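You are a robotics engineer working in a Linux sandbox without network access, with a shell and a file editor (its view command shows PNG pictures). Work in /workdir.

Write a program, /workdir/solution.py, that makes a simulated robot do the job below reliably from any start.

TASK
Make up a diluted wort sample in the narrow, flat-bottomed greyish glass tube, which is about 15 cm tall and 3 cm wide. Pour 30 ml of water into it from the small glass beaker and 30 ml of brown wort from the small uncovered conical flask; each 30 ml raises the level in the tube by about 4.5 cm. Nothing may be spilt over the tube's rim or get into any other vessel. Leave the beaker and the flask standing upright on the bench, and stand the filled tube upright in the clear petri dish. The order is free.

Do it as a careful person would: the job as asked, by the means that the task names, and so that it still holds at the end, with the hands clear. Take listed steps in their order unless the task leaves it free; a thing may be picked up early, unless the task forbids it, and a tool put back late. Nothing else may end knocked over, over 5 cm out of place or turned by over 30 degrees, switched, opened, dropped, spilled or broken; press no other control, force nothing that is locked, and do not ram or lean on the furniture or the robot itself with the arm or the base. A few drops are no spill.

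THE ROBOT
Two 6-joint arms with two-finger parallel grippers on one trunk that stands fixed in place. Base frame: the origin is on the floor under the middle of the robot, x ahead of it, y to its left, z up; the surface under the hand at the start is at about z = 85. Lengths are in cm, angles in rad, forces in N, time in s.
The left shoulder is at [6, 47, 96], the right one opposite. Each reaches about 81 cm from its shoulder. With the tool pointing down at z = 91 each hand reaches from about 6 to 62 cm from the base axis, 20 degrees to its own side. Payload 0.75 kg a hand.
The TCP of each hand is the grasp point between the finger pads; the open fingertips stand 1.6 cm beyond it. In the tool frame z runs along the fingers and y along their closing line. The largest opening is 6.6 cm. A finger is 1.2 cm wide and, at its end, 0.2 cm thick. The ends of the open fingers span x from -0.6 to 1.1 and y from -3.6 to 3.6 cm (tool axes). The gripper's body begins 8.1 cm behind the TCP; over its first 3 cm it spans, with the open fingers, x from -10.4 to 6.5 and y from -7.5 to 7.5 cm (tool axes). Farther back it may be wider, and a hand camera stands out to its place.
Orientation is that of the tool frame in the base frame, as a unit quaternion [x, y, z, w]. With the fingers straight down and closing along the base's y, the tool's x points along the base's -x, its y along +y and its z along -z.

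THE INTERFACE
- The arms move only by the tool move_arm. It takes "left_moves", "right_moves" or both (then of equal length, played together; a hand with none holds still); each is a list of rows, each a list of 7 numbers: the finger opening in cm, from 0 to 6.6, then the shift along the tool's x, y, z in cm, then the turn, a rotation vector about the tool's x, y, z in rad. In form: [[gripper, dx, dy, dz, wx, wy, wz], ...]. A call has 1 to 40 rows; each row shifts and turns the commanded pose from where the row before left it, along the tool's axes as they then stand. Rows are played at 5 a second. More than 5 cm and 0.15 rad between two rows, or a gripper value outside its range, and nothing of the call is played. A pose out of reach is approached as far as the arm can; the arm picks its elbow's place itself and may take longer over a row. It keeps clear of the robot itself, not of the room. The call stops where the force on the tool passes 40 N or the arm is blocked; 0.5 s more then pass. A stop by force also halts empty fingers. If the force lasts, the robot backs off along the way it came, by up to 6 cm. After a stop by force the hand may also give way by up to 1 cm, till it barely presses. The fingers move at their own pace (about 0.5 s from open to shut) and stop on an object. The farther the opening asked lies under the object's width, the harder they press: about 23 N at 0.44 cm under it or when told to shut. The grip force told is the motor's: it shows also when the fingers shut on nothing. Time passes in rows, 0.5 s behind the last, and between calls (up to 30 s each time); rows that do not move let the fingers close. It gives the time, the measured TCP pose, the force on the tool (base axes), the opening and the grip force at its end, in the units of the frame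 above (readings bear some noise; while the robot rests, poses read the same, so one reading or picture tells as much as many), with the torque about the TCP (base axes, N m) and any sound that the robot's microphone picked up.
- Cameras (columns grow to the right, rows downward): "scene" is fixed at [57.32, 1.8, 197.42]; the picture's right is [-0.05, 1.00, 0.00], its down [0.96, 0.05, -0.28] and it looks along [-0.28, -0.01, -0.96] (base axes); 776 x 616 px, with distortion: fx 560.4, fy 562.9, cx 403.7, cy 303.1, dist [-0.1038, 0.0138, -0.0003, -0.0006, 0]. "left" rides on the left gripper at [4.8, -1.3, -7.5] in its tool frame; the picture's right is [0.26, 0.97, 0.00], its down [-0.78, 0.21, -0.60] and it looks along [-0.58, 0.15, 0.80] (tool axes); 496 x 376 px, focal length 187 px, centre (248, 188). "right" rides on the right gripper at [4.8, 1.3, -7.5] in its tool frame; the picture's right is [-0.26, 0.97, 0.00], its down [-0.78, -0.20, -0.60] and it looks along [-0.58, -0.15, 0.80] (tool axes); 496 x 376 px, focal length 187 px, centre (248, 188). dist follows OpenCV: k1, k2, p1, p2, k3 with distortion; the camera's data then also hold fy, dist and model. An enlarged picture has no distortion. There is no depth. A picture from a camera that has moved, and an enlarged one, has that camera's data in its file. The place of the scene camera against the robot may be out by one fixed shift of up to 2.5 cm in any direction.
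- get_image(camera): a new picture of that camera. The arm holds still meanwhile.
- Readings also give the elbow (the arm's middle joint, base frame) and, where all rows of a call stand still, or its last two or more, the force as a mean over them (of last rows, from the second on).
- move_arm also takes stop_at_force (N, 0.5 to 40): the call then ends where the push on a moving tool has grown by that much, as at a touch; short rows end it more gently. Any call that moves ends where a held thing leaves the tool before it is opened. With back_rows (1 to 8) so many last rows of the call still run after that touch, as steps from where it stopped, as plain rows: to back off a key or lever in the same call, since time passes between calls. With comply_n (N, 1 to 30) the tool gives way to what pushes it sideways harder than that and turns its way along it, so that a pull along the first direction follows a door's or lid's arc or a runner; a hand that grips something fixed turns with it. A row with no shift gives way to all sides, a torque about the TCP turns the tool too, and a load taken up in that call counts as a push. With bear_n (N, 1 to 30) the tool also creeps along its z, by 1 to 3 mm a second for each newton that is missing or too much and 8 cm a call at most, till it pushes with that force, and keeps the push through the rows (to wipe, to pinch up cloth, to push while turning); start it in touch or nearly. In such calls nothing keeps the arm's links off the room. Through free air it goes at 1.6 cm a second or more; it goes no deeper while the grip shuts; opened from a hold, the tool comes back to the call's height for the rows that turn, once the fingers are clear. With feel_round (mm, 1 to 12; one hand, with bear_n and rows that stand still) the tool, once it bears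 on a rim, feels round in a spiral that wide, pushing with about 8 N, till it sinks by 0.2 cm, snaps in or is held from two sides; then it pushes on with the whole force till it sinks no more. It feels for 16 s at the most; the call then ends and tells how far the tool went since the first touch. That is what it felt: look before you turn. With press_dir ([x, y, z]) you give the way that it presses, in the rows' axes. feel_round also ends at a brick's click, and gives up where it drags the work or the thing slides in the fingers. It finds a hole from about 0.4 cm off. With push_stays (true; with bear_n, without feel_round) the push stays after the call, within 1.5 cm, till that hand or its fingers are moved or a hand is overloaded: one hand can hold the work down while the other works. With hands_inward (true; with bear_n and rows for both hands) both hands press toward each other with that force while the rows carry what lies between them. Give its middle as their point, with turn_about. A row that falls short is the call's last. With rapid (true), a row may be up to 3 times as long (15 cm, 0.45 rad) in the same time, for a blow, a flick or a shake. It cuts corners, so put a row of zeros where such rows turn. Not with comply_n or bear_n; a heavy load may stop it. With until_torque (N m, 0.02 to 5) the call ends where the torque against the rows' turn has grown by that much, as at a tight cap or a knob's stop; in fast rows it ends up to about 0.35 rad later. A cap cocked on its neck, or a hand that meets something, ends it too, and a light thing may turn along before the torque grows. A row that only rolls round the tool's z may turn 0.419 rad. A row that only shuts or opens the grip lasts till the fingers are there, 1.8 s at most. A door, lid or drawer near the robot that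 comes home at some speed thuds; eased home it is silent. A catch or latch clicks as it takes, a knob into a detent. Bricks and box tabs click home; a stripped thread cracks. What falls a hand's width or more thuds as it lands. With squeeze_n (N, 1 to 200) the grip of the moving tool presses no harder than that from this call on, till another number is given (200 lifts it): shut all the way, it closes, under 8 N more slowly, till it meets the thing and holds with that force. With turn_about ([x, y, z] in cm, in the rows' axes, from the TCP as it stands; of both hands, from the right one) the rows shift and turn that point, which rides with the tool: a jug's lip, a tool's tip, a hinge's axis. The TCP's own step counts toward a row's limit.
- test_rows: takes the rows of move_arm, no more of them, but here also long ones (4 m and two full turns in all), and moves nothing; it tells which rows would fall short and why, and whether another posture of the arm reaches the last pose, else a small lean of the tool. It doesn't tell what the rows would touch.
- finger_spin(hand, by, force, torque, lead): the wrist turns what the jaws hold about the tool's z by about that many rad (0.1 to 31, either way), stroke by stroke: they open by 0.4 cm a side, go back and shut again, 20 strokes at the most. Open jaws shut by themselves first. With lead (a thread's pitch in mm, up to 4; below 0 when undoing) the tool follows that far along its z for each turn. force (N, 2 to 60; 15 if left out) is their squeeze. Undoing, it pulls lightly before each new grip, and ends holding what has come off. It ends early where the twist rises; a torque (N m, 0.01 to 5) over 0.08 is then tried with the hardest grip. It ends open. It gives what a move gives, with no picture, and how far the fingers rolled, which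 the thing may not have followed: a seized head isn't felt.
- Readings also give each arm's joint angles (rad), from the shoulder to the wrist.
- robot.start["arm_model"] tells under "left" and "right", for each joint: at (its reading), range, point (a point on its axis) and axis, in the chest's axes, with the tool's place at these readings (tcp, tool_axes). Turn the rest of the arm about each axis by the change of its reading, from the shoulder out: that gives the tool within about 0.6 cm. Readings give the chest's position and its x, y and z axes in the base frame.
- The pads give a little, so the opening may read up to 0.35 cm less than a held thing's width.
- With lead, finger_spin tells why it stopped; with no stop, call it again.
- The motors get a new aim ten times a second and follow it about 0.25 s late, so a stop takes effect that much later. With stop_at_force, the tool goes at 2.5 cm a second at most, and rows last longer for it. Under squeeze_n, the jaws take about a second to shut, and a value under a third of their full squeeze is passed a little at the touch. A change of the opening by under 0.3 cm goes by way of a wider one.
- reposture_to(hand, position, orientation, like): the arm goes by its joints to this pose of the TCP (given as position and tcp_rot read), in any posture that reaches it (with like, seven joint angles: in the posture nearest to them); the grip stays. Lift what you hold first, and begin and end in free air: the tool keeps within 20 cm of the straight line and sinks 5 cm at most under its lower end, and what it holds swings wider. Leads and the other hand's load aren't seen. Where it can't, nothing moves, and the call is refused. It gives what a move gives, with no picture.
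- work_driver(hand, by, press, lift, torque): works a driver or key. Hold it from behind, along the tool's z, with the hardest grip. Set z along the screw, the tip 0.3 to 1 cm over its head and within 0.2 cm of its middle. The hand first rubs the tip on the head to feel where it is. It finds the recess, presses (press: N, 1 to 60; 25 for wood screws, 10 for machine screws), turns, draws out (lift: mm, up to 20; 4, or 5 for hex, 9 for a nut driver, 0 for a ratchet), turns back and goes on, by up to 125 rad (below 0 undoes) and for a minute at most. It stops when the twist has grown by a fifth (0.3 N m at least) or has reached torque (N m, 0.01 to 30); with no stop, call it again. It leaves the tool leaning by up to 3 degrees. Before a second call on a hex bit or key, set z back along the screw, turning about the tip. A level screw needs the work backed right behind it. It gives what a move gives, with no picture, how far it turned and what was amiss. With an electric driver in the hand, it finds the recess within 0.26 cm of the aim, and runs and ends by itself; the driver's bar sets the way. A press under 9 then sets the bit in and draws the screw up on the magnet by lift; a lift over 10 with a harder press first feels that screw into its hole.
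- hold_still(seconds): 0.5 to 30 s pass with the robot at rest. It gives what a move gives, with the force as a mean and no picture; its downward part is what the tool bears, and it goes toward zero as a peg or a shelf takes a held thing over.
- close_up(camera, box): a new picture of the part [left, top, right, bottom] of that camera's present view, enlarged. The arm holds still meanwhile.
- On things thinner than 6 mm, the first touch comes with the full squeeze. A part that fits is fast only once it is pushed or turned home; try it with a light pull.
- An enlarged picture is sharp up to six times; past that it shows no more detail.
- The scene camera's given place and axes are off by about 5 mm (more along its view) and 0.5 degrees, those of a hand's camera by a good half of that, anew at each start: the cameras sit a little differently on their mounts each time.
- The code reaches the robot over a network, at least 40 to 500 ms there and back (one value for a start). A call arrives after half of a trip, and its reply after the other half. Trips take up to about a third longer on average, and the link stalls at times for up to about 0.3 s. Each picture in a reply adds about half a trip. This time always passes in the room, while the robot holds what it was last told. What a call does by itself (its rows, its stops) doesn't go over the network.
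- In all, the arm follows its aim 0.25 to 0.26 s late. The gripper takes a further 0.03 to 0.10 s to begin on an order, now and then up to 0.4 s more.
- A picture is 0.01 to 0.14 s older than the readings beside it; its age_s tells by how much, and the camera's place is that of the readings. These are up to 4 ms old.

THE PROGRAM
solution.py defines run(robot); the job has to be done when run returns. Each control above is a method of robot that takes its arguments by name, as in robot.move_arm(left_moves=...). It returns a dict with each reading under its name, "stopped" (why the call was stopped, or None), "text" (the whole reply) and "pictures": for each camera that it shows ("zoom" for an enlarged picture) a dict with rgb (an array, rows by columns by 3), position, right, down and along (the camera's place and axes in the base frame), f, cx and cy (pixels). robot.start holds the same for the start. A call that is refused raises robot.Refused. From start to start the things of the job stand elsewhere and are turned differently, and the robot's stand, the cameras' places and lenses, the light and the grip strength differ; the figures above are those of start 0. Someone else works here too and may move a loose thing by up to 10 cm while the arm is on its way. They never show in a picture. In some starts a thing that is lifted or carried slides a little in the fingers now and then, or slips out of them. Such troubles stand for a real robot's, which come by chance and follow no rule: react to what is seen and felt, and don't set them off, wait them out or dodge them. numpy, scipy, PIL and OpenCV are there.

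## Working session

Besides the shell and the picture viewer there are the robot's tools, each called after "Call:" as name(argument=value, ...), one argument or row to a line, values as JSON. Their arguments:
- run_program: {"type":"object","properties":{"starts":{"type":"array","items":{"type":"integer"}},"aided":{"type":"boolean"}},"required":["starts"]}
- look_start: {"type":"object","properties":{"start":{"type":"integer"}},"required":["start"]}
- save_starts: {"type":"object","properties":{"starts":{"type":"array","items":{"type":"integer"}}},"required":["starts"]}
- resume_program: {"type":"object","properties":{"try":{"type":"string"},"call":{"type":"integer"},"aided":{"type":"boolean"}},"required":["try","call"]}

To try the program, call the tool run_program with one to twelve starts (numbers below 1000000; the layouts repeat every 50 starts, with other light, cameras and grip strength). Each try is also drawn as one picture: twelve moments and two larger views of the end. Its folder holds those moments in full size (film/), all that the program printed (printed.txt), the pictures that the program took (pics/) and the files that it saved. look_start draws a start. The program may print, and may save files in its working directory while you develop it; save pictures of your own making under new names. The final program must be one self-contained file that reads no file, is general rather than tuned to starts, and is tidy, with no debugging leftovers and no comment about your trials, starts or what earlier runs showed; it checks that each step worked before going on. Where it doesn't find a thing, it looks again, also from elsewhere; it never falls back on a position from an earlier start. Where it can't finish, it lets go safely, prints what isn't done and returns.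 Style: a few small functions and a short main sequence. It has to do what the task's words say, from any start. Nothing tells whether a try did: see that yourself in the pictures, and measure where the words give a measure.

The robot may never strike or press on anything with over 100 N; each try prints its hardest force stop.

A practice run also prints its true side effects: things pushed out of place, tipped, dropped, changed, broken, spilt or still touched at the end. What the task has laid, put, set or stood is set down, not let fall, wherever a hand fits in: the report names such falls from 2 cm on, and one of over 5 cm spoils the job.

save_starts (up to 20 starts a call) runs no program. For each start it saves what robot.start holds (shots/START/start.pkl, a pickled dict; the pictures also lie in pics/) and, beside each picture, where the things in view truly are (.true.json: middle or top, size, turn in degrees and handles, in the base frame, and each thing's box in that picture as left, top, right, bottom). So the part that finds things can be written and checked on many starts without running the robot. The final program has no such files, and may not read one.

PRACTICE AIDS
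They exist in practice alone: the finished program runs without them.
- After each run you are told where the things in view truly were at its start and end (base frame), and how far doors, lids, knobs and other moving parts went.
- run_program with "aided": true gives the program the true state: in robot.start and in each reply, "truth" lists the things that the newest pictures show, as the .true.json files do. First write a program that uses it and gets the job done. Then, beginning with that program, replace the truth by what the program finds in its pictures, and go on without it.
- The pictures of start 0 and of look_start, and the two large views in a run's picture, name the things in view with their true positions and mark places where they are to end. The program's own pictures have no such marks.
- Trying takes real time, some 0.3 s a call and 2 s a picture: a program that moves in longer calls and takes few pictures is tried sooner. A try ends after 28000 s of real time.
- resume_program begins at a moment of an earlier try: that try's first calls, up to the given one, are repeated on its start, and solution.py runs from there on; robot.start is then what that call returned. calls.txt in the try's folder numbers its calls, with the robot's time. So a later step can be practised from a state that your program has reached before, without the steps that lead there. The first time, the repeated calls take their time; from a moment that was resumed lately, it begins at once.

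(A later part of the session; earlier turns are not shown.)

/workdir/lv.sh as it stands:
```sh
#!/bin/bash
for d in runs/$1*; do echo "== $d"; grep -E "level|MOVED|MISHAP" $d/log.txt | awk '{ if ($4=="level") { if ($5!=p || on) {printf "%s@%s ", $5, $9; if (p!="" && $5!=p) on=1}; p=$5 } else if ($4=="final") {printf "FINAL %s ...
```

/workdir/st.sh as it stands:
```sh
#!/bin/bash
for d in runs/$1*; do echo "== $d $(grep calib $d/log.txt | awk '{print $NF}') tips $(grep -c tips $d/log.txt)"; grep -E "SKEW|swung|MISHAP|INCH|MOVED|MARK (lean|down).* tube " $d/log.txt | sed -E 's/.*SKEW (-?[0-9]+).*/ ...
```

```bash
cd /workdir; bash st.sh 033; python3 aim.py 033; bash lv.sh 033; wc -l main.py; ls
```

```text
== runs/033_start111  tips 0
SKEW 9 fit -11.5 (0.74) true 9; fit 0.85 (0.85) true 3; down -0.5 true 2 | SKEW -12 fit 13.56 (0.67) true 13; fit -1.6 (0.64) true 1; down 0.1 true 1 | 
== runs/033_start686  tips 0
SKEW 11 fit -13.02 (0.72) true 11; fit 0.62 (0.82) true 2; down -0.5 true 2 | #87 t=176 MISHAP stopped in row 12 (left hand): the held thing left the tool; the commande SKEW 8 fit -11.99 (0.85) true 9; fit 2.35 (0.84) true 6; #314 t=515 MISHAP the right hand fell short #317 t=519 INCH [ 0.81  1.18  0.33 -0.61  0.58  0.67] #320 t=522 MISHAP row 2 steps farther than a row can; nothing moved #324 t=537 INCH [ 0.81  1.14  0.42 -0.66  0.56  0.74] fit -3.77 (0.88) true 2; down -1.1 true 2 | SKEW 8 fit 9.18 (0.86) true 10; fit 0.98 (0.88) true 2; down -1.1 true 1 | 
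== runs/033_start808  tips 0
SKEW -11 fit 10.37 (0.79) true 11; fit 0.58 (0.75) true 1; down -0.5 true 1 | #59 t=124 MISHAP stopped in row 13 (left hand): the held thing left the tool; the commande SKEW -10 fit -11.2 (0.83) true 11; fit 2.27 (0.76) true 2; down -0.5 true 2 | 
== runs/033_start851 0.074 tips 18
fit -2.27 (0.71) true 1; down -1.1 true 1 | SKEW 13 fit 15.72 (0.74) true 14; fit 1.59 (0.79) true 2; down -1.1 true 1 | 
== runs/033_start857 0.098 tips 21
SKEW 10 fit -11.36 (0.75) true 10; fit 0.23 (0.84) true 1; down 0.1 true 1 | #91 t=239 MISHAP the left hand fell short SKEW 9 fit 9.9 (0.76) true 10; fit -1.84 (0.8) true 3; down -1.1 true 3 | 
== runs/033_start866 0.087 tips 24
SKEW -10 fit 10.55 (0.76) true 9; fit -1.94 (0.68) true 1; down -0.5 true 1 | SKEW -13 #317 t=615 MISHAP the dish is not seen where it was fit 14.07 (0.77) true 13; fit -1.34 (0.7) true 1; down -1.7 true 1 | SKEW -13 fit 15.03 (0.69) true 15; fit 0.01 (0.63) true 1; down 0.7 true 1 | 
033_111 | [-.19 .13 1.58] bel [-.33 .1  1.78] az .7 | [-.42 -.02 .7 ] bel [-.43 .01 .76] az -1.0
033_686 | [-.54 .04 1.86] bel [-.51 -.05 1.81] az .8 | [-.56 -.01 1.09] bel [-.55 .06 1.08] az -1.1
033_808 | [-.39 .07 1.62] bel [-.38 .03 1.68] az -.1 | [-.92 -.13 .72] bel [-.47 -.09 1.12] az -1.1
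033_851 | [-.6  .01 1.47] bel [-.44 .09 1.43] az .3 | [-.56 .01 1.16] bel [-.5  .02 1.06] az -1.1
033_857 | [-.67 -.03 1.57] bel [-.48 .02 1.54] az 1.0 | [-.72 .01 .74] bel [-.49 .11 .81] az -1.0
033_866 | [-.37 .01 1.5 ] bel [-.36 .  1.59] az -1.3 | [-.48 -.13 .76] bel [-.51 -.08 .93] az 1.0
flask [-0.46  0.04  1.6  -0.42  0.03  1.64] [0.16 0.05 0.12 0.06 0.05 0.13]
beaker [-0.61 -0.04  0.86 -0.49  0.01  0.96] [0.17 0.06 0.19 0.04 0.07 0.14]
== runs/033_start111
0.30@70.7 0.80@82.8 1.05@83.4 1.70@83.9 2.50@84.3 3.00@84.5 3.65@85.4 4.35@85.2 4.75@71.0 4.70@71.1 FINAL 4.70
4.45@56.0 6.05@55.7 6.10@55.8 FINAL 6.10
8.30@56.1 8.35@56.1 FINAL 8.35
9.20@55.9 9.25@55.9 FINAL 9.25
== runs/033_start686
#87 t=176 MISHAP stopped in row 12 (left hand): the held thing left the tool; the commanded pose is now the measured one
0.30@70.7 0.65@84.2 1.35@84.5 2.10@85.0 2.70@85.6 3.50@86.1 3.95@86.1 4.35@86.1 4.55@71.3 4.55@71.3 FINAL 4.55
4.60@56.0 4.55@56.0 6.60@56.2 6.55@56.2 FINAL 6.55
8.55@56.3 8.60@56.3 FINAL 8.60
9.20@56.2 FINAL 9.20
#314 t=515 MISHAP the right hand fell short
#320 t=522 MISHAP row 2 steps farther than a row can; nothing moved
== runs/033_start808
#59 t=124 MISHAP stopped in row 13 (left hand): the held thing left the tool; the commanded pose is now the measured one
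0.30@71.2 0.95@83.2 1.45@83.9 2.05@84.1 2.40@84.4 3.40@85.1 3.90@85.0 4.05@85.2 4.15@85.8 4.70@70.7 4.70@70.8 FINAL 4.70
4.45@54.9 7.85@55.3 7.90@55.3 FINAL 7.90
8.85@55.5 FINAL 8.85
== runs/033_start851
0.30@70.6 0.60@83.2 1.00@83.7 1.95@84.0 2.25@84.5 3.00@84.9 3.85@85.2 4.30@85.2 4.45@70.7 4.40@70.7 FINAL 4.40
4.35@55.9 6.20@55.7 6.25@55.7 FINAL 6.25
8.35@56.0 8.30@56.0 FINAL 8.30
9.20@55.6 FINAL 9.20
== runs/033_start857
#91 t=239 MISHAP the left hand fell short
0.30@70.6 0.40@84.7 0.60@85.3 1.25@85.8 2.20@86.1 2.75@86.7 3.25@86.7 3.75@86.9 3.80@86.9 4.20@87.5 4.65@70.9 4.65@70.9 FINAL 4.65
4.35@56.0 6.75@55.9 6.75@55.9 FINAL 6.75
8.30@55.7 8.35@55.6 FINAL 8.35
9.00@55.9 9.05@55.9 FINAL 9.05
== runs/033_start866
0.30@71.4 0.35@83.2 0.80@83.2 0.95@83.9 1.45@84.4 2.35@84.9 3.15@84.8 3.40@85.0 3.90@85.7 4.35@85.7 4.75@71.3 4.80@71.2 FINAL 4.80
4.40@55.8 6.45@55.9 6.45@56.0 FINAL 6.45
8.15@55.9 FINAL 8.15
9.25@56.0 FINAL 9.25
#317 t=615 MISHAP the dish is not seen where it was
1180 main.py
__pycache__
aim.py
b1.py
c1.py
c2.py
c3.py
c4.py
cam.py
camerr.py
cl.py
cl2.py
cr.py
d1.py
d2.py
dev_solution.py
e1.py
ed.py
exp1.py
f1.py
f2.py
forces.pkl
fr.py
fr2.py
g1.py
g10.py
g11.py
g12.py
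g13.py
g14.py
g15.py
g16.py
g17.py
g2.py
g3.py
g4.py
g5.py
g6.py
g7.py
g8.py
g9.py
h1.py
h2.py
h3.py
h4.py
h5.py
h6.py
h7.py
h8.py
h9.py
harness.py
held.pkl
j1.py
j2.py
lg.sh
lib.py
lv.sh
m.png
m0.png
m1.png
m2.png
m3.png
main.py
main_v1.py
main_v10.py
main_v11.py
main_v2.py
main_v3.py
main_v4.py
main_v5.py
main_v6.py
main_v7.py
main_v8.py
main_v9.py
mk.py
mont.py
mv.py
o1.txt
o2.txt
off.py
off2.py
offall.sh
offall2.sh
ov.py
per.py
pics
q1.py
rec.py
runs
s1.py
s2.py
s3.py
sd.py
shots
show.py
show2.py
skew_solution.py
sl.py
solution.py
sp.py
st.sh
st1.pkl
st2.pkl
start0
strip.py
sw.py
t1.py
t2.py
t3.py
t4.py
t5.py
t6.py
t7.py
t8.py
tab.py
walls.pkl
walls2.pkl
wort.pkl
```

```bash
cd /workdir; sed -n 1,420p main.py
```

```text
"""Make up a diluted wort sample in the glass tube and stand it in the petri dish.

The arms are first calibrated against the scene camera. The tube is then stood where
both arms reach it. One hand pours while the other hand's camera watches lip and level.
The wort goes in first, so that its colour shows the level of both pours.

Lengths are in cm and angles in rad; poses are 4 x 4 matrices and pixels complex numbers.
A *stance* is [x, y, z, heading, tilt] of a vessel's lip; a *route* is a list of stances.
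"""
from dataclasses import dataclass
from functools import cached_property

import cv2
import numpy as np
from numpy import pi, radians
from numpy.linalg import inv, norm
from scipy.interpolate import interp1d
from scipy.optimize import least_squares
from scipy.spatial.transform import Rotation

BENCH = 85.0
BULK_TOP = BENCH + 21           # bulky unknown things on the bench are taken to reach this high,
CLUTTER_TOP = BENCH + 9         # and small ones this high
LIFT = 17.0                     # a carried vessel passes over the other glassware
PORTION = 4.5                   # 30 ml raise the level in the tube by this much
SHORTFALL = 0.4                 # a pour that is short by more than this is topped up
TUBE_FLOOR = 0.3                # thickness of its glass bottom
FLOW_LAG = 3.0                  # seconds by which the level follows the tilt
AFTERFLOW = 0.65                # how far the level goes on rising once a trickle is ended
THROW = 0.5                     # how far a stream moves on between lip and mouth
SCALE = np.arange(-1, 14, 0.05)                             # heights at which the tube's wall is read

UPPER_ARM, FOREARM, WRIST = 30.59, 30.0, 19.97
STRETCHED = 0.9                 # with the elbow bent less, the joints' friction can read as a large force
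JOINT_RANGE = np.array([[-2.0, -1.2, 0.25, -2.95, 0.15, -2.95], [2.0, 1.4, 2.8, 2.95, 2.2, 2.95]])
FRICTION = radians([0.12, 0.95, 0.42, 0.3, 0.22, 0.25])     # each joint trails its command by this much
SAG = radians([0, 0.9, 0, 0, 0, 0])
FINGER = np.array([[x, y, z] for xs, thick, z in (((-0.12, 0.82), 0.05, 1.6), ((-2.0, 1.8), 2.2, -3.4))
                   for x in xs for y in (3.25, 3.3 + thick)])
HAND = np.array([[x, s * y, z, r] for x, y, z, r in (                     # balls: x, y, z, radius
    (0.3, 3.5, 1.0, 0.7), (0.2, 3.9, -2, 1.3), (0.4, 4.0, -5, 2.0), (0.4, 5.0, -9, 3.1))
    for s in (1, -1)] + [[0.4, 0, -9, 3.1], [4.3, 0, -9, 2.8], [-8, 0, -9, 3.6],
                         [0, 0, -14, 4], [0, 0, -20, 4]])
UP = np.array([0.0, 0.0, 1.0])
rng = np.random.default_rng(0)


class Mishap(Exception):
    """A step did not work; it is undone and tried again."""


@dataclass(eq=False)
class Glass:
    """A round glass thing: its shape, how it is held and poured, and where it was last seen."""
    name: str
    profile: tuple              # (radius, height) from foot to rim
    rings: tuple                # the circles that show from above
    grip_at: tuple = (0, 0)     # (radius, height) of the grasp point
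    grip_width: tuple = (0, 0)  # range of the opening when it is held
    pitch: tuple = (0, 0)       # range of the fingers' slope
    reach: float = 0            # how far from its shoulder an arm handles it with ease
    lip: float = 0              # radius of the point that it pours over
    onset: float = 0            # tilt at which it is expected to begin to pour
    fall: float = 0             # height of its lip over the tube's mouth while it pours
    gain: float = 0             # rise of the level in the tube per rad of further tilt
    foot: np.ndarray = None
    spout: float = None
    doubted: np.ndarray = None  # a place where it could not be seen with the hand over it

    @property
    def radius(self):
        return max(r for r, _ in self.profile)

    @property
    def height(self):
        return self.profile[-1][1]


# ---------------------------------------------------------------- geometry

def vec(*parts):
    return np.stack(np.broadcast_arrays(*parts), -1).astype(float)


def unit(v):
    return v / (norm(v, axis=-1, keepdims=True) + 1e-9)


def wrap(angle):
    return (angle + pi) % (2 * pi) - pi


def polar(radius, angle, height=0):
    return vec(radius * np.cos(angle), radius * np.sin(angle), height)


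def circle(radius, height, n=16):
    return polar(radius, np.arange(n) * 2 * pi / n, height)


def pose(position=(0, 0, 0), a=0, b=0, c=0, axes="ZYZ"):
    """Pose from a position and three Euler angles; arrays give arrays of poses."""
    angles = vec(a, b, c)
    shape = angles.shape[:-1]
    T = np.tile(np.eye(4), np.broadcast_shapes(np.shape(position)[:-1], shape) + (1, 1))
    T[..., :3, :3] = Rotation.from_euler(axes, angles.reshape(-1, 3)).as_matrix().reshape(shape + (3, 3))
    T[..., :3, 3] = position
    return T


def nudge(x, pivot):
    """A small shift x[:3] and turn x[3:] about a pivot."""
    return pose(x[..., :3] + pivot, x[..., 3], x[..., 4], x[..., 5], "XYZ") @ pose(-pivot)


def lip_pose(stance):
    return pose(stance[..., :3], stance[..., 3], stance[..., 4])


def placed(T, points):
    return points[..., :3] @ np.swapaxes(T[..., :3, :3], -1, -2) + T[..., None, :3, 3]


def blend(a, b, n):
    """n steps from a to b that start and end gently."""
    t = np.arange(1, n + 1)[:, None] / n
    return a + (b - a) * t * t * (3 - 2 * t)


def row_counts(poses):
    """How many rows it takes from each pose to the next at full speed."""
    steps = inv(poses[:-1]) @ poses[1:]
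    return np.maximum(norm(steps[:, :3, 3], axis=1) / 3, Rotation.from_matrix(steps[:, :3, :3]).magnitude() / 0.11)


def maximise(score, low, high, n=1500, rounds=7):
    """Random search that narrows in on its best samples. Gives the best one and its score."""
    low, high = np.asarray(low, float), np.asarray(high, float)
    x = rng.uniform(low, high, (n, len(low)))
    for i in range(rounds):
        scores = score(x)
        best = x[np.argsort(-scores)[:15]]
        spread = (high - low) * 0.1 * 0.65 ** i
        x = np.r_[best, np.clip(rng.normal(np.repeat(best, 15, 0), spread), low, high)]
    return best[0], scores.max()


def comfort(margins):
    """0 where all margins are 1 or more, and the lower the tighter they are."""
    return -(np.minimum(np.subtract(margins, 1), 0) ** 2).sum(0)


def sight_gap(eye, targets, centres, radii):
    """By how much the lines of sight from eye to the targets miss a set of balls."""
    ray = (targets - eye)[..., :, None, :]
    to = (centres - eye)[..., None, :, :]
    t = np.clip((to * ray).sum(-1) / (ray * ray).sum(-1), 0, 1)
    return (norm(to - t[..., None] * ray, axis=-1) - radii).min((-1, -2))


# ---------------------------------------------------------------- pictures

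def lookup(image, pixels):
    rows, columns = image.shape[:2]
    return image[np.clip(pixels.imag, 0, rows - 1).astype(int), np.clip(pixels.real, 0, columns - 1).astype(int)]


def framed(image):
    """The image with a border of zeros, which is what lookup then gives outside it."""
    return np.pad(image[1:-1, 1:-1], 1)


def blots(mask, size):
    """The parts of a mask that are at least so many pixels wide, with a margin round them."""
    return cv2.dilate(cv2.morphologyEx(mask.astype(np.uint8), cv2.MORPH_OPEN, np.ones((size, size))), np.ones((9, 9)))


def fill_hull(image, pixels):
    corners = (16 * vec(pixels.real, pixels.imag)).astype(np.int32)
    return cv2.fillConvexPoly(image, cv2.convexHull(corners), 1, shift=4)


class Picture:
    def __init__(self, data, correction):
        self.rgb, self.data = data["rgb"], data
        camera = pose(data["position"])
        camera[:3, :3] = np.c_[data["right"], data["down"], data["along"]]
        camera = correction @ camera
        self.eye, self.axes = camera[:3, 3], camera[:3, :3]
        self._edges = {}

    def pixels(self, points):
        x, y, z = np.moveaxis((points - self.eye) @ self.axes, -1, 0)
        x, y, d = x / np.maximum(z, 0.1), y / np.maximum(z, 0.1), self.data
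        k1, k2 = d.get("dist", (0, 0))[:2]
        r2 = x * x + y * y
        bend = 1 + r2 * (k1 + k2 * r2)
        return d["cx"] + d["f"] * x * bend + 1j * (d["cy"] + d.get("fy", d["f"]) * y * bend)

    def scale(self, point):
        """Pixels per cm at a point."""
        return self.data["f"] / ((point - self.eye) @ self.axes[:, 2])

    def read(self, image, points):
        return lookup(image, self.pixels(points))

    def gradient(self, blur):
        grey = cv2.GaussianBlur(np.log(self.rgb.mean(2, dtype=np.float32) + 30), (0, 0), blur)
        return (cv2.Scharr(grey, -1, 1, 0) + 1j * cv2.Scharr(grey, -1, 0, 1)) / 32

    def edges(self, blur):
        """Doubled edge directions, of length near 1 on any edge that stands out of the grain."""
        if blur not in self._edges:
            g = self.gradient(0.8)
            e = -g * g / (abs(g) ** 2 + (3 * np.percentile(abs(g), 30) + 0.002) ** 2)
            e = cv2.GaussianBlur(e.real, (0, 0), blur) + 1j * cv2.GaussianBlur(e.imag, (0, 0), blur)
            self._edges[blur] = framed(e)
        return self._edges[blur]

    @cached_property
    def bench(self):
        """Mask of the bare bench: the largest bright region without edges."""
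        grey = cv2.cvtColor(self.rgb, cv2.COLOR_RGB2GRAY)
        plain = (abs(self.gradient(1.2)) < 0.016) & (grey > 0.8 * cv2.threshold(grey, 0, 1, cv2.THRESH_OTSU)[0])
        plain = cv2.morphologyEx(plain.astype(np.uint8), cv2.MORPH_OPEN, np.ones((7, 7)))
        labels = cv2.connectedComponents(plain, connectivity=4)[1]
        return (labels == np.bincount(labels.ravel(), plain.ravel()).argmax()).astype(np.uint8)

    @cached_property
    def tint(self):
        """Log colour relative to the bench's."""
        colour = np.log(cv2.GaussianBlur(self.rgb.astype(np.float32), (0, 0), 1) + 10)
        return colour - np.median(colour[self.bench > 0], 0)

    @cached_property
    def black(self):
        """1 where the picture is as dark as the robot."""
        value = self.rgb.max(2)
        return np.clip(2.5 - 4 * (value / max(np.percentile(value, 90), 1)), 0, 1).astype(np.float32)

    @cached_property
    def shown(self):
        """0 where the robot is in the way."""
        return framed(1 - blots(self.black > 0.5, 21))


def contours(rings, walls, foot, axis, eye, n):
    """Circles and side outlines of a round thing as seen from eye, for many feet and axes."""
    foot, axis = foot[..., None, :], axis[..., None, :]
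    rise = ((eye - foot) * axis).sum(-1, keepdims=True)
    out = eye - foot - rise * axis
    u, v = unit(out), np.cross(axis, unit(out))
    t = np.linspace(0, 1, n + 1)[:, None]
    curves = [(r, h, 2 * pi * t) for r, h in rings]
    for (r0, h0), (r1, h1) in zip(walls, walls[1:]):
        if h1 - h0 > 2:
            r = r0 + (r1 - r0) * (rise - h0) / (h1 - h0)
            graze = np.arccos(np.clip(r / norm(out, axis=-1, keepdims=True), -1, 1))
            curves += [(r0 + (r1 - r0) * t[::3], h0 + (h1 - h0) * t[::3], a) for a in (graze, -graze)]
    return [foot + h * axis + r * (np.cos(a) * u + np.sin(a) * v) for r, h, a in curves]


def agreement(picture, curves, blur, masked=False):
    """How well curves in space follow the picture's edges: about 0 by chance, 1 at best."""
    total = seen = whole = 0
    for curve in curves:
        pixels = picture.pixels(curve)
        along, pixels = pixels[..., 2:] - pixels[..., :-2], pixels[..., 1:-1]
        length = abs(along) + 1e-6
        shown = lookup(picture.shown, pixels) if masked else 1
        total += (shown * (lookup(picture.edges(blur), pixels) * np.conj(along ** 2)).real / length).sum(-1)
        seen += (shown * length).sum(-1)
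        whole += length.sum(-1)
    return total / np.maximum(seen, 0.5 * whole)


def standing_match(picture, glass, feet, blur, n=60, masked=False):
    walls = glass.profile if glass.name == "tube" or picture.eye[2] < BENCH + 50 else ()
    return agreement(picture, contours(glass.rings, walls, feet, UP, picture.eye, n), blur, masked)


def likely_feet(picture, glass, others):
    """The three places on the bench where a wide picture looks most like the thing."""
    feet = vec(*np.mgrid[22:82:0.3, -60:80:0.3], BENCH).reshape(-1, 3)
    near_bench = cv2.dilate(picture.bench, np.ones((71, 71)))
    feet = feet[picture.read(framed(near_bench), feet) > 0]
    for other in others:
        feet = feet[norm(feet - other.foot, axis=1) > other.radius + glass.radius - 1]

    def share(mask, radius, height):
        return picture.read(mask, feet[:, None] + circle(radius, height, 12)).mean(1)

    red, green, blue = np.moveaxis(picture.tint, -1, 0)
    warm = red - blue
    if glass.name == "flask":
        colour = share((warm > 0.3) & (green - blue > 0.12), 2.8, 3) - share(warm > 0.3, 5.2, 2)
    elif glass.name == "beaker":
        colour = share((warm < -0.04) & (warm > -0.3) & (green > -0.7), 1.8, 2.5)
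    elif glass.name == "tube":
        colour = share((warm > -0.1) & (green < -0.1) & (green > -0.9), 1.0, 7)
    else:
        colour = share((abs(warm) < 0.1) & (green > -0.35), 3.2, 0)
    free = np.minimum(share(picture.bench, glass.radius + 2.5, glass.height / 2), 0.6)
    scores = standing_match(picture, glass, feet, 1.0, 24) + 0.5 * (colour + free)
    for _ in range(3):
        if scores.max(initial=0) > 0.7:
            foot = feet[scores.argmax()]
            scores[norm(feet - foot, axis=1) < 3] = 0
            yield foot


def fit_standing(picture, glass, near, width, depth=0.0):
    """The foot and the score of the best match for the thing standing upright near that place."""
    reach = (width, width, depth)
    foot, score = maximise(lambda feet: standing_match(picture, glass, feet, 2.0, masked=True),
                           near - reach, near + reach, int(2000 * width))
    log("fit", glass.name, foot, round(score, 2))
    return foot, score


def fit_held(pictures, glass, body):
    """The true pose of a vessel that is held at about the pose body."""
    pivot = vec(-glass.grip_at[0], 0, glass.grip_at[1])
    reach = np.array([1.4, 1.5, 1.5, 0.3, 0.1, 0])
    rim, rest = (glass.rings[-1:], ()), (glass.profile[:1], glass.profile)

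    def match(x, blur):
        T = body @ nudge(x, pivot)
        views = [agreement(picture, contours(*part, T[:, :3, 3], T[:, :3, 2], picture.eye, 48), blur)
                 for picture in pictures for part in (rim, rest)]
        return np.mean(views, 0) * (1 - 0.1 * ((x[:, :5] / reach[:5]) ** 2).sum(1))

    rough, _ = maximise(lambda x: match(x, 5.0), -reach, reach, 4000)
    near, far = (maximise(lambda x: match(x, 2.0), x0 - reach / 3, x0 + reach / 3) for x0 in (0 * rough, rough))
    x, score = far if far[1] > 1.15 * near[1] else near
    log("heldfit", x[:3], np.degrees(x[3:5]), round(float(near[1]), 2), round(float(far[1]), 2))
    return body @ nudge(x, pivot) if score > 0.22 else body


def fit_swung(picture, tube, body):
    """The true pose of a tube that may have swung in the fingers, from its walls as their own camera sees them."""
    pivot, reach = tube.grip_at[1] * UP, np.array([0.4, 1.3, 0, 0.4, 0.07, 0])

    def match(x):
        T = body @ nudge(x, pivot)
        return sum(agreement(picture, contours((), ((r, 4.5), (r, 11.5)), T[:, :3, 3], T[:, :3, 2], picture.eye, 180), 0.5)
                   for r in (tube.radius, tube.radius - 0.1)) / 2

    x, score = maximise(match, -reach, reach, 9000, 10)
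    log("swung", x[:2], np.degrees(x[3:5]), round(float(score), 2))
    return body @ nudge(x, pivot) if score > 0.25 else body


def beaker_rim(spout, angles):
    """Points of the beaker's rim, at angles from its spout."""
    return polar(3.8 + 0.48 * np.exp(-(angles / 0.21) ** 2), spout + angles, 9.5)


def find_spout(picture, foot):
    headings = radians(np.arange(360.0))[:, None]
    rims = foot + beaker_rim(headings, np.linspace(-0.25, 0.25, 21))
    return headings[agreement(picture, [rims], 2.0).argmax(), 0]


def find_fingertips(picture, tool, tips):
    """Pixels of two points inside the open fingers, by matching their outlines; None if unclear."""
    scale, pixels, costs = picture.scale(tool[:3, 3]), picture.pixels(placed(tool, tips)), []
    half, reach = int(1.4 * scale), np.arange(-int(5.5 * scale), int(5.5 * scale))
    shifts = reach + 1j * reach[:, None]
    for side, pixel in zip((1, -1), pixels):
        corner = pixel - half * (1 + 1j)
        shape = fill_hull(np.zeros((2 * half, 2 * half), np.float32),
                          picture.pixels(placed(tool, FINGER * (1, side, 1))) - corner)
        cost = cv2.matchTemplate(picture.black, shape, cv2.TM_SQDIFF) / shape.sum()
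        costs.append(lookup(np.pad(cost, 1, constant_values=9), corner + shifts))
    slack = np.ones((int(scale), int(scale)))
    best = [(cost + cv2.erode(other, slack)).argmin() for cost, other in zip(costs, costs[::-1])]
    log("tips", [round(float(cost.flat[i]), 2) for cost, i in zip(costs, best)])
    if max(cost.flat[i] for cost, i in zip(costs, best)) < 0.2:
        return pixels + shifts.flat[best]


# ---------------------------------------------------------------- arms

class Arm:
    """One arm, moved by its true joint angles: the readings plus the calibrated offsets."""

    def __init__(self, lab, name, side):
        self.lab, self.name, self.side = lab, name, side
        self.shoulder = np.array([6.0, 47.0 * side, 96.0])
        self.offsets = np.zeros(6)
        self.lead = -SAG                # how far the command is set off to make up for load
        self.sense = np.zeros(6)        # which way each joint last moved
        self.opening = 6.6
        self.command = self.reading
        self.goal = self.aim = self.joints(self.reading)
        self.lens = (inv(self.reading) @ np.r_[lab.robot.start["pictures"][name]["position"], 1])[:3]

    def forward(self, q):
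        q = np.moveaxis(q, -1, 0)
        return (pose(self.shoulder, q[0], q[1]) @ pose(UPPER_ARM * UP, 0, q[2])
                @ pose(FOREARM * UP, *q[3:]) @ pose(WRIST * UP))

    def joints(self, tool):
        wrist = tool[..., :3, 3] - WRIST * tool[..., :3, 2] - self.shoulder
        span = norm(wrist, axis=-1)
        elbow = np.arccos(np.clip((span ** 2 - UPPER_ARM ** 2 - FOREARM ** 2) / (2 * UPPER_ARM * FOREARM), -1, 1))
        turn = np.arctan2(wrist[..., 1], wrist[..., 0])
        lean = np.arccos(wrist[..., 2] / span) - np.arcsin(FOREARM * np.sin(elbow) / span)
        rest = np.swapaxes(pose(a=turn, b=lean + elbow)[..., :3, :3], -1, -2) @ tool[..., :3, :3]
        return vec(turn, lean, elbow, np.arctan2(rest[..., 1, 2], rest[..., 0, 2]),
                   np.arccos(np.clip(rest[..., 2, 2], -1, 1)), np.arctan2(rest[..., 2, 1], -rest[..., 2, 0]))

    def ease(self, tool):
        """1 or more for a pose well within reach, below 0 for one out of reach."""
        q = self.joints(tool)
        span = norm(tool[..., :3, 3] - WRIST * tool[..., :3, 2] - self.shoulder, axis=-1)
        room = np.minimum(q - JOINT_RANGE[0], JOINT_RANGE[1] - q).min(-1)
        return np.min([room / 0.25, q[..., 2] / STRETCHED, UPPER_ARM + FOREARM - span], 0)
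```

```bash
cd /workdir; sed -n 420,800p main.py
```

```text
    def bearing(self, point):
        return np.arctan2(point[1] - self.shoulder[1], point[0] - self.shoulder[0])

    def distance(self, points):
        return norm((points - self.shoulder)[..., :2], axis=-1)

    @property
    def reading(self):
        T = pose(self.lab.state[self.name + "_position"])
        T[:3, :3] = Rotation.from_quat(self.lab.state[self.name + "_tcp_rot"]).as_matrix()
        return T

    @property
    def tool(self):
        return self.forward(self.joints(self.reading) + self.offsets)

    @property
    def width(self):
        return self.lab.state[self.name + "_grip_width"]

    def motor_angles(self, q):
        """What to command for the joints to reach q."""
        self.sense = np.clip(self.sense + (q + self.lead - self.aim) / 0.004, -1, 1)
        self.aim = q + self.lead
        return self.aim - self.offsets + FRICTION * self.sense

    def send(self, path, **options):
        """Go to a list of joint angles and through it, one a row."""
        angles = np.array([self.joints(self.command), *map(self.motor_angles, path)])
        run_up = np.linspace(*angles[:2], int(row_counts(self.forward(angles[:2]))[0]) + 2)[1:-1]
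        poses = self.forward(np.r_[run_up, angles[1:]])
        for part in np.split(poses, range(40, len(poses), 40)):
            steps = inv(np.r_[[self.command], part[:-1]]) @ part
            rows = np.c_[np.full(len(part), self.opening), steps[:, :3, 3],
                         Rotation.from_matrix(steps[:, :3, :3]).as_rotvec()]
            reply = self.lab.state = self.lab.robot.move_arm(**{self.name + "_moves": rows.tolist()}, **options)
            self.command, self.goal = part[-1], path[-1]
            if reply["stopped"] or "out of reach" in reply["text"]:
                self.command, self.goal, self.lead = self.reading, self.joints(self.tool), -SAG
                raise Mishap(reply["stopped"] or f"the {self.name} hand fell short")

    def play(self, path):
        """Like send, but going on gently after a stop that the joints' own friction may have caused."""
        path = np.r_[np.linspace(self.goal, path[0], int(abs(path[0] - self.goal).max() / 0.03) + 2)[1:-1], path]
        try:
            self.send(path)
        except Mishap as why:
            if self.goal[2] > STRETCHED or "force" not in str(why):
                raise
            self.inch(path[norm(path - self.goal, axis=1).argmin():])

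    def inch(self, path):
        """While the arm is stretched, move shoulder and elbow in turn, so that their friction does not add up."""
        log("INCH", self.goal)
        for i, q in enumerate(path):
            if self.goal[2] > STRETCHED:
                return self.play(path[i:])
            for still in 2 - np.argsort((q - self.goal)[1:3]):
                self.sense[still], self.aim = 0, self.goal + self.lead
                self.send([self.goal, *blend(self.goal, np.where(np.arange(6) == still, self.goal, q), 3)])

    def safest_way(self, end):
        """Joint angles from here to the end, arched as much as it takes to pass over the bench."""
        t = np.linspace(0, 1, 21)[:, None]
        arches = np.arange(0, 1, 0.1)[:, None, None]
        ways = self.goal + t * (end - self.goal) - arches * np.sin(pi * t) * (0, 1, 0, 0, 0, 0)
        ahead = UPPER_ARM * np.sin(ways[..., 1]) + FOREARM * np.sin(ways[..., 1] + ways[..., 2])
        usable = ahead.min(1) >= min(10, ahead[0].min())            # the wrist stays off the shoulder's axis
        hand, other = placed(self.forward(ways), HAND), placed(self.lab.other(self).tool, HAND)
        apart = (norm(hand[..., None, :] - other, axis=-1) - HAND[:, 3:] - HAND[:, 3]).min((-1, -2))
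        margins = [((hand[..., 2] - HAND[:, 3]).min(-1) - BULK_TOP) / 5, apart / 4,
                   (ways[..., 1] - JOINT_RANGE[0, 1]) / 0.1]
        return ways[np.where(usable, comfort(margins).sum(1) - 0.1 * arches.ravel(), -np.inf).argmax()]

    def swing(self, tool):
        """Move the empty hand through free air."""
        self.goal, self.lead = self.goal + self.lead + SAG, -SAG
        way = self.safest_way(self.joints(tool))
        rows = np.r_[0, np.cumsum(row_counts(self.forward(way)) + 1e-3)]
        self.play(interp1d(rows / rows[-1], way, axis=0)(blend(0, 1, int(1.5 * rows[-1]) + 2).ravel()))

    def rest(self):
        """Before a pause, ask for no more than where the joints are, so that the hand does not creep up."""
        self.sense, self.aim = np.zeros(6), self.joints(self.tool) - SAG
        self.send([self.aim - self.lead])

    def settle(self):
        """Take the present error into the lead, till the hand is at its goal."""
        for _ in range(5):
            self.lead = np.clip(self.lead + 0.6 * (self.goal - self.joints(self.tool)), -0.04, 0.04)
            if norm((self.forward(self.goal) - self.tool)[:3, 3]) < 0.2:
                break
            self.play([self.goal])

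    def set_jaws(self, *openings, **options):
        for self.opening in openings:
            self.send([self.goal] * 3, **options)

    def park(self):
        home = pose((14, 25 * self.side, 118), -1.2 * self.side, pi)
        if not np.allclose(self.goal, self.joints(home)):
            self.swing(home)


# ---------------------------------------------------------------- the bench

class Lab:
    """The robot and what it knows of the bench."""

    def __init__(self, robot):
        self.robot, self.state = robot, robot.start
        self.arms = [Arm(self, "left", 1), Arm(self, "right", -1)]
        self.scene_correction = np.eye(4)
        self.wide = {}                  # each camera's last whole picture
        self.clutter = self.room = None
        self.carrier = None             # the hand that is at work on a vessel
        self.level = TUBE_FLOOR         # of the liquid in the tube
        self.targets = {}               # the level that each vessel is to fill it to
        self.flask = Glass("flask", ((3.5, 0), (4.1, 1.5), (1.62, 10.7), (1.62, 13.7), (1.85, 14.2)),
                           ((4.1, 1.2), (1.82, 14.1)), grip_at=(0, 12.1), grip_width=(2.9, 3.9), pitch=(0.17, 0.33),
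                           reach=68, lip=1.85, onset=radians(84.5), fall=1.6, gain=86)
        self.beaker = Glass("beaker", ((3.4, 0), (3.4, 8.8), (3.8, 9.5)),
                            ((3.38, 8.8), (3.8, 9.5)), grip_at=(3.3, 8.0), grip_width=(0.13, 0.9), pitch=(1.0, pi - 1.0),
                            reach=54, lip=4.25, onset=radians(69), fall=0.9, gain=30)
        self.dish = Glass("dish", ((4.4, 0), (4.4, 1.4)), ((4.33, 1.4),))
        self.tube = Glass("tube", ((1.56, 0), (1.56, 15)), ((1.56, 0), (1.56, 15)),
                          grip_at=(0, 11.2), grip_width=(2.5, 3.4), pitch=(0.17, 1.0))
        self.things = [self.flask, self.beaker, self.dish, self.tube]

    def other(self, arm):
        return self.arms[arm is self.arms[0]]

    def nearer_arm(self, glass):
        return min(self.arms, key=lambda arm: arm.distance(glass.foot))

    def correction(self, camera):
        return next((arm.tool @ inv(arm.reading) for arm in self.arms if arm.name == camera), self.scene_correction)

    def wait(self, seconds):
        self.state = self.robot.hold_still(seconds=seconds)

    def look(self, camera):
        data = self.robot.get_image(camera=camera)["pictures"][camera]
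        self.wide[camera] = Picture(data, self.correction(camera))
        return self.wide[camera]

    def zoom(self, camera, point, radius):
        """A close-up of what lies within radius of a point; the camera stands as at its last look."""
        wide = self.wide[camera]
        size = np.array(wide.rgb.shape[1::-1])
        half = size * np.clip(radius * wide.scale(point) / size[1], 1 / 12, 1 / 2)
        pixel = wide.pixels(point)
        middle = np.clip((pixel.real, pixel.imag), half, size - half)
        reply = self.robot.close_up(camera=camera, box=np.r_[middle - half, middle + half].tolist())
        return Picture(reply["pictures"]["zoom"], self.correction(camera))

    def confirm(self, glass, near, within, least=0.37):
        """Whether a close-up from above shows the thing standing near that place; if so, note exactly where."""
        picture = self.zoom("scene", near + UP * glass.height / 2, 7 + within)
        foot, score = fit_standing(picture, glass, near, within + 2)
        halves = np.arange(8)[:, None] * pi / 4 + np.linspace(0, pi, 31)
        all_round = agreement(picture, [foot + polar(r, halves, h) for r, h in glass.rings], 2.0).min() > 0.12
        found = score > least and all_round and norm(foot - near) < within
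        if found:
            glass.foot = foot
            glass.spout = find_spout(picture, foot) if glass is self.beaker else None
        return found

    def check_place(self, glass, arm):
        """With the arm's hand over it, make sure that a thing still stands where it was found."""
        if glass.doubted is not None and norm(glass.doubted - glass.foot) < 0.8:
            return
        for camera, depth, slack in (("scene", 0, 0.8), (arm.name, 0.7, 1.6)):
            self.look(camera)
            picture = self.zoom(camera, glass.foot + UP * glass.height / 2, 10)
            foot, score = fit_standing(picture, glass, glass.foot, 1.5 + depth, depth)
            if norm(foot - glass.foot) < slack * min((score - 0.2) / 0.12, 1):
                return
        glass.doubted = glass.foot
        raise Mishap(f"the {glass.name} is not seen where it was")

    def search(self, things, wide, width):
        """Try where each thing last stood, then the likely places in a wide picture. Gives those not found."""
        missing = []
        for glass in things:
            if glass.foot is None or not self.confirm(glass, glass.foot, 2.5, 0.29):
                others = [other for other in self.things[:min(self.things.index(glass), 2)] if other not in missing]
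                if not any(self.confirm(glass, foot, width) for foot in likely_feet(wide, glass, others)):
                    missing.append(glass)
        return missing

    def clear_hands(self):
        if self.carrier:
            self.carrier.finish()
        for arm in self.arms:
            arm.park()

    def survey(self):
        """Find all four things, if need be with hints from the hands' cameras, and map the rest."""
        self.clear_hands()
        missing = self.search(self.things, self.look("scene"), 3)
        for arm, turn in [(arm, turn) for turn in (0.8, 0.3, -0.3) for arm in self.arms]:
            if missing:
                arm.swing(pose(arm.shoulder + polar(30, -turn * arm.side, 24), -turn * arm.side, pi - 0.15))
                wide = self.look(arm.name)
                arm.park()
                missing = self.search(missing, wide, 7)
        if missing:
            raise Mishap("not seen standing on the bench: " + ", ".join(glass.name for glass in missing))
        self.map_clutter()
        log("survey", [(g.name, g.foot[:2] - self.robot.truth[g.name]["centre"][:2] if g.name in self.robot.truth else g.foot[:2]) for g in self.things])

    def map_clutter(self):
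        """Distances in the scene picture to unknown things of each height, and to those or the bench's edge."""
        wide = self.wide["scene"]

        def depth_in(mask):
            return cv2.distanceTransform(mask.astype(np.uint8), cv2.DIST_L2, 5) / wide.scale(vec(45, 10, BENCH))

        grid = vec(*np.mgrid[15:100:0.5, -90:100:2], BENCH).reshape(-1, 3)
        front = np.percentile(grid[wide.read(framed(wide.bench), grid) > 0, 0], 1)
        top = fill_hull(np.zeros_like(wide.bench), wide.pixels(grid[grid[:, 0] > front + 1]))
        ware = np.zeros_like(top)
        for glass in self.things:
            fill_hull(ware, wide.pixels(glass.foot + np.concatenate([circle(r + 0.7, h) for r, h in glass.profile])))
        free = cv2.morphologyEx(wide.bench | ware, cv2.MORPH_CLOSE, np.ones((11, 11)))
        free &= 1 - blots(wide.black > 0.5 + ware, 7)
        taken = top & (1 - free)
        distance = depth_in(1 - taken) - depth_in(taken) + 1
        self.clutter = {CLUTTER_TOP: distance, BULK_TOP: np.maximum(distance, depth_in(distance > -3.7) - 6.5)}
        self.room = depth_in(top & free)

    def clearance(self, centres, radii, ignore=()):
        """The least gap between a set of balls and what stands on the bench. A ball is free if
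        bare bench shows behind it or, with room to spare for knobs that overhang, under it."""
        behind, under = (self.wide["scene"].pixels(points) for points in (centres, centres * (1, 1, 0) + BENCH * UP))
        z, spare = centres[..., 2], np.maximum(1.8 - radii, 0)
        gap = np.minimum(*(np.max([lookup(distance, behind), lookup(distance, under) - spare, z - top], 0)
                           for top, distance in self.clutter.items()))
        for glass in self.things:
            if glass not in (*ignore, self.dish) and glass.foot is not None:
                radius, height = np.transpose(glass.profile)
                beside = norm((centres - glass.foot)[..., :2], axis=-1) - np.interp(z - BENCH, height, radius)
                gap = np.minimum(gap, np.maximum(beside, z - BENCH - glass.height))
        return (gap - radii).min(-1)


# ---------------------------------------------------------------- calibration

TIPS = np.array([[0.35, 3.5, 0.8], [0.35, -3.5, 0.8]])


def showing_poses(lab, arm):
    """Poses as unlike each other as can be that show the fingertips against something light."""
    wide = lab.wide["scene"]
    x, y, z, yaw, pitch, roll = rng.uniform((30, -10, 112, -1, -0.3, -1), (50, 28, 135, 1, 0.8, 1), (6000, 6)).T
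    y = y * arm.side
    tools = pose(vec(x, y, z), arm.bearing((x, y)) + yaw, pi / 2 + pitch, roll)
    hand, tips = placed(tools, HAND), placed(tools, TIPS)
    light = wide.read(cv2.blur(framed(1 - wide.black), (35, 35)), tips).min(1)
    tools = tools[(arm.ease(tools) > 1) & ((hand[..., 2] - HAND[:, 3]).min(1) > BULK_TOP + 4)
                  & (light > 0.97) & (sight_gap(wide.eye, tips, hand[:, 6:], HAND[6:, 3]) > 1.5)]
    postures = arm.joints(tools) * (2, 3, 2, 0.6, 1.5, 0.3)
    novelty = norm(postures - postures.mean(0), axis=1) + 9
    for _ in range(min(16, len(tools))):
        i = novelty.argmax()
        novelty = np.minimum(novelty, norm(postures - postures[i], axis=1))
        yield tools[i]


def calibrate(lab):
    """Fit the offsets of all joints and the scene camera's true place to pictures of the fingertips."""
    eye, sightings = lab.look("scene").eye, []
    for arm in lab.arms:
        found = []
        for tool in showing_poses(lab, arm):
            arm.swing(tool)
            picture = lab.zoom("scene", arm.tool[:3, 3], 9)
            pixels = find_fingertips(picture, arm.tool, TIPS)
            if pixels is not None:
                found.append((arm, arm.joints(arm.reading), picture, pixels))
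            if len(found) == 8:
                break
        arm.park()
        if len(found) < 5:
            raise Mishap(f"the {arm.name} fingertips were not seen")
        sightings += found

    def misfit(x):
        errors = [x / np.r_[[1.3] * 3, [0.006] * 3, [0.02, 0.02, 0.02, 0.05, 0.05, 0.05] * 2]]
        for arm, q, picture, pixels in sightings:
            offsets = x[6:].reshape(2, 6)[lab.arms.index(arm)]
            tips = placed(inv(nudge(x[:6], eye)) @ arm.forward(q + offsets), TIPS)
            error = (picture.pixels(tips) - pixels) / picture.scale(tips[0]) / 0.07
            errors += [error.real, error.imag]
        return np.concatenate(errors)

    x = least_squares(misfit, np.zeros(18), loss="soft_l1", f_scale=2).x
    log("calib", x[:3], np.degrees(x[3:]), (0.07 * misfit(x)[18:]).std().round(3))
    lab.scene_correction = nudge(x[:6], eye)
    lab.arms[0].offsets, lab.arms[1].offsets = x[6:].reshape(2, 6)


# ---------------------------------------------------------------- planning

def standing(glass, foot, heading, lift=0):
    """Stance of an upright vessel on or over the bench."""
    return vec(*np.moveaxis(foot + polar(glass.lip, heading, glass.height + lift), -1, 0), heading, 0)


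def pouring(tube, glass, heading, lift):
    """Stances that bring a vessel from behind the tube to the end of a pour."""
    return [vec(*np.moveaxis(tube.foot + polar(-back, heading, tube.height + rise), -1, 0), heading, tilt)
            for back, rise, tilt in ((4, lift + 1, 0.63 * glass.onset), (THROW, glass.fall + 1.5, glass.onset - 0.23),
                                     (THROW, glass.fall, glass.onset + 0.21))]


def body_pose(glass):
    """Pose of a vessel's foot in the frame of its lip."""
    return pose((-glass.lip, 0, -glass.height))


def grasp_pose(glass, yaw, pitch):
    """Pose of the tool in the frame of the lip."""
    return body_pose(glass) @ pose((-glass.grip_at[0], 0, glass.grip_at[1]), yaw, pi / 2 + pitch)


def plan(lab, glass, place=None):
    """Choose arm, grasp and route to stand a vessel at a place or, with no place, to pour from it.
    While pouring, neither the vessel nor the hand may hide the tube from the other arm."""
    radii, heights = np.transpose(glass.profile)
    h = np.linspace(radii[0] / 2, glass.height - radii[-1] / 2, 5)
    ball_radii = np.r_[HAND[:, 3], 1.1 * np.interp(h, heights, radii)]

    def build(yaw, x):
        pitch, start, turn, lift, end_lift, *aside = x.T
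        route = [standing(glass, glass.foot, start, height) for height in (0, lift)]
        if place is None:
            route += pouring(lab.tube, glass, start + turn, end_lift)
        else:
            route += [standing(glass, place + vec(*aside, 0), start + turn, height) for height in (end_lift, 0)]
        return grasp_pose(glass, yaw, pitch), np.array(route)

    def margins(arm, yaw, x):
        grasp, route = build(yaw, x)
        found = []
        for leg, (a, b) in enumerate(zip(route, route[1:])):
            lips = lip_pose(np.linspace(a, b, 12 if leg == 1 else 3))
            tools = lips @ grasp
            balls = np.concatenate([placed(tools, HAND), placed(lips @ body_pose(glass), np.outer(h, UP))], -2)
            gap = lab.clearance(balls, ball_radii, [glass, lab.tube] if leg > 1 and place is None else [glass])
            jump = abs(np.diff(arm.joints(tools), axis=0)).max((0, 2))
            found += [np.minimum(arm.ease(tools).min(0), 3 - 2 * jump), gap.min(0) / 2.5]
        return np.array(found)

    def merit(arm, yaw, x):
        pitch, start, turn, lift, end_lift, *aside = x.T
        away = start + turn - (lab.other(arm).bearing(lab.tube.foot) if place is None else arm.bearing(place))
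        hiding = [np.cos(away) - 0.2, (place is None) * (-2 * np.cos(pitch) * np.sin(yaw) * np.sin(away) - 0.4)]
        flaws = [1.3 * (pitch - np.mean(glass.pitch)), 0.4 * np.hypot(*aside), *np.maximum(hiding, 0)]
        return comfort(margins(arm, yaw, x)) - np.square(flaws).sum(0) + 0.005 * (lift + end_lift) - 0.02 * abs(turn)

    spout, leeway = (0, pi) if glass.spout is None else (glass.spout, 0 if place is None else 2.4)
    low, high = np.transpose([glass.pitch, (spout - leeway, spout + leeway), (-3.6, 3.6),
                              (5.5, LIFT), (5.5, LIFT), (-0.8, 0.8), (-0.8, 0.8)])
    options = [(arm, yaw, *maximise(lambda x: merit(arm, yaw, x), low, high))
               for arm in lab.arms for yaw in (pi / 2, -pi / 2)]
    arm, yaw, x, _ = max(options, key=lambda option: option[3])
    log("plan", glass.name, arm.name, int(np.sign(yaw)), x, round(_, 2), margins(arm, yaw, x[None])[:, 0])
    return Carrier(lab, arm, glass, *build(yaw, x), margins(arm, yaw, x[None]).min())


def watching_pose(lab, pourer):
    """A pose of the free hand whose camera sees the whole tube and the pouring lip, and its least margin."""
    arm, foot, heading = lab.other(pourer.arm), lab.tube.foot, pourer.route[-1][3]
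    busy = placed(lip_pose(pourer.route[2:]) @ pourer.grasp, HAND).reshape(-1, 3)
    radii = np.tile(HAND[:, 3], len(pourer.route) - 2)

    def build(x):
        azimuth, distance, height, pitch = x.T
```

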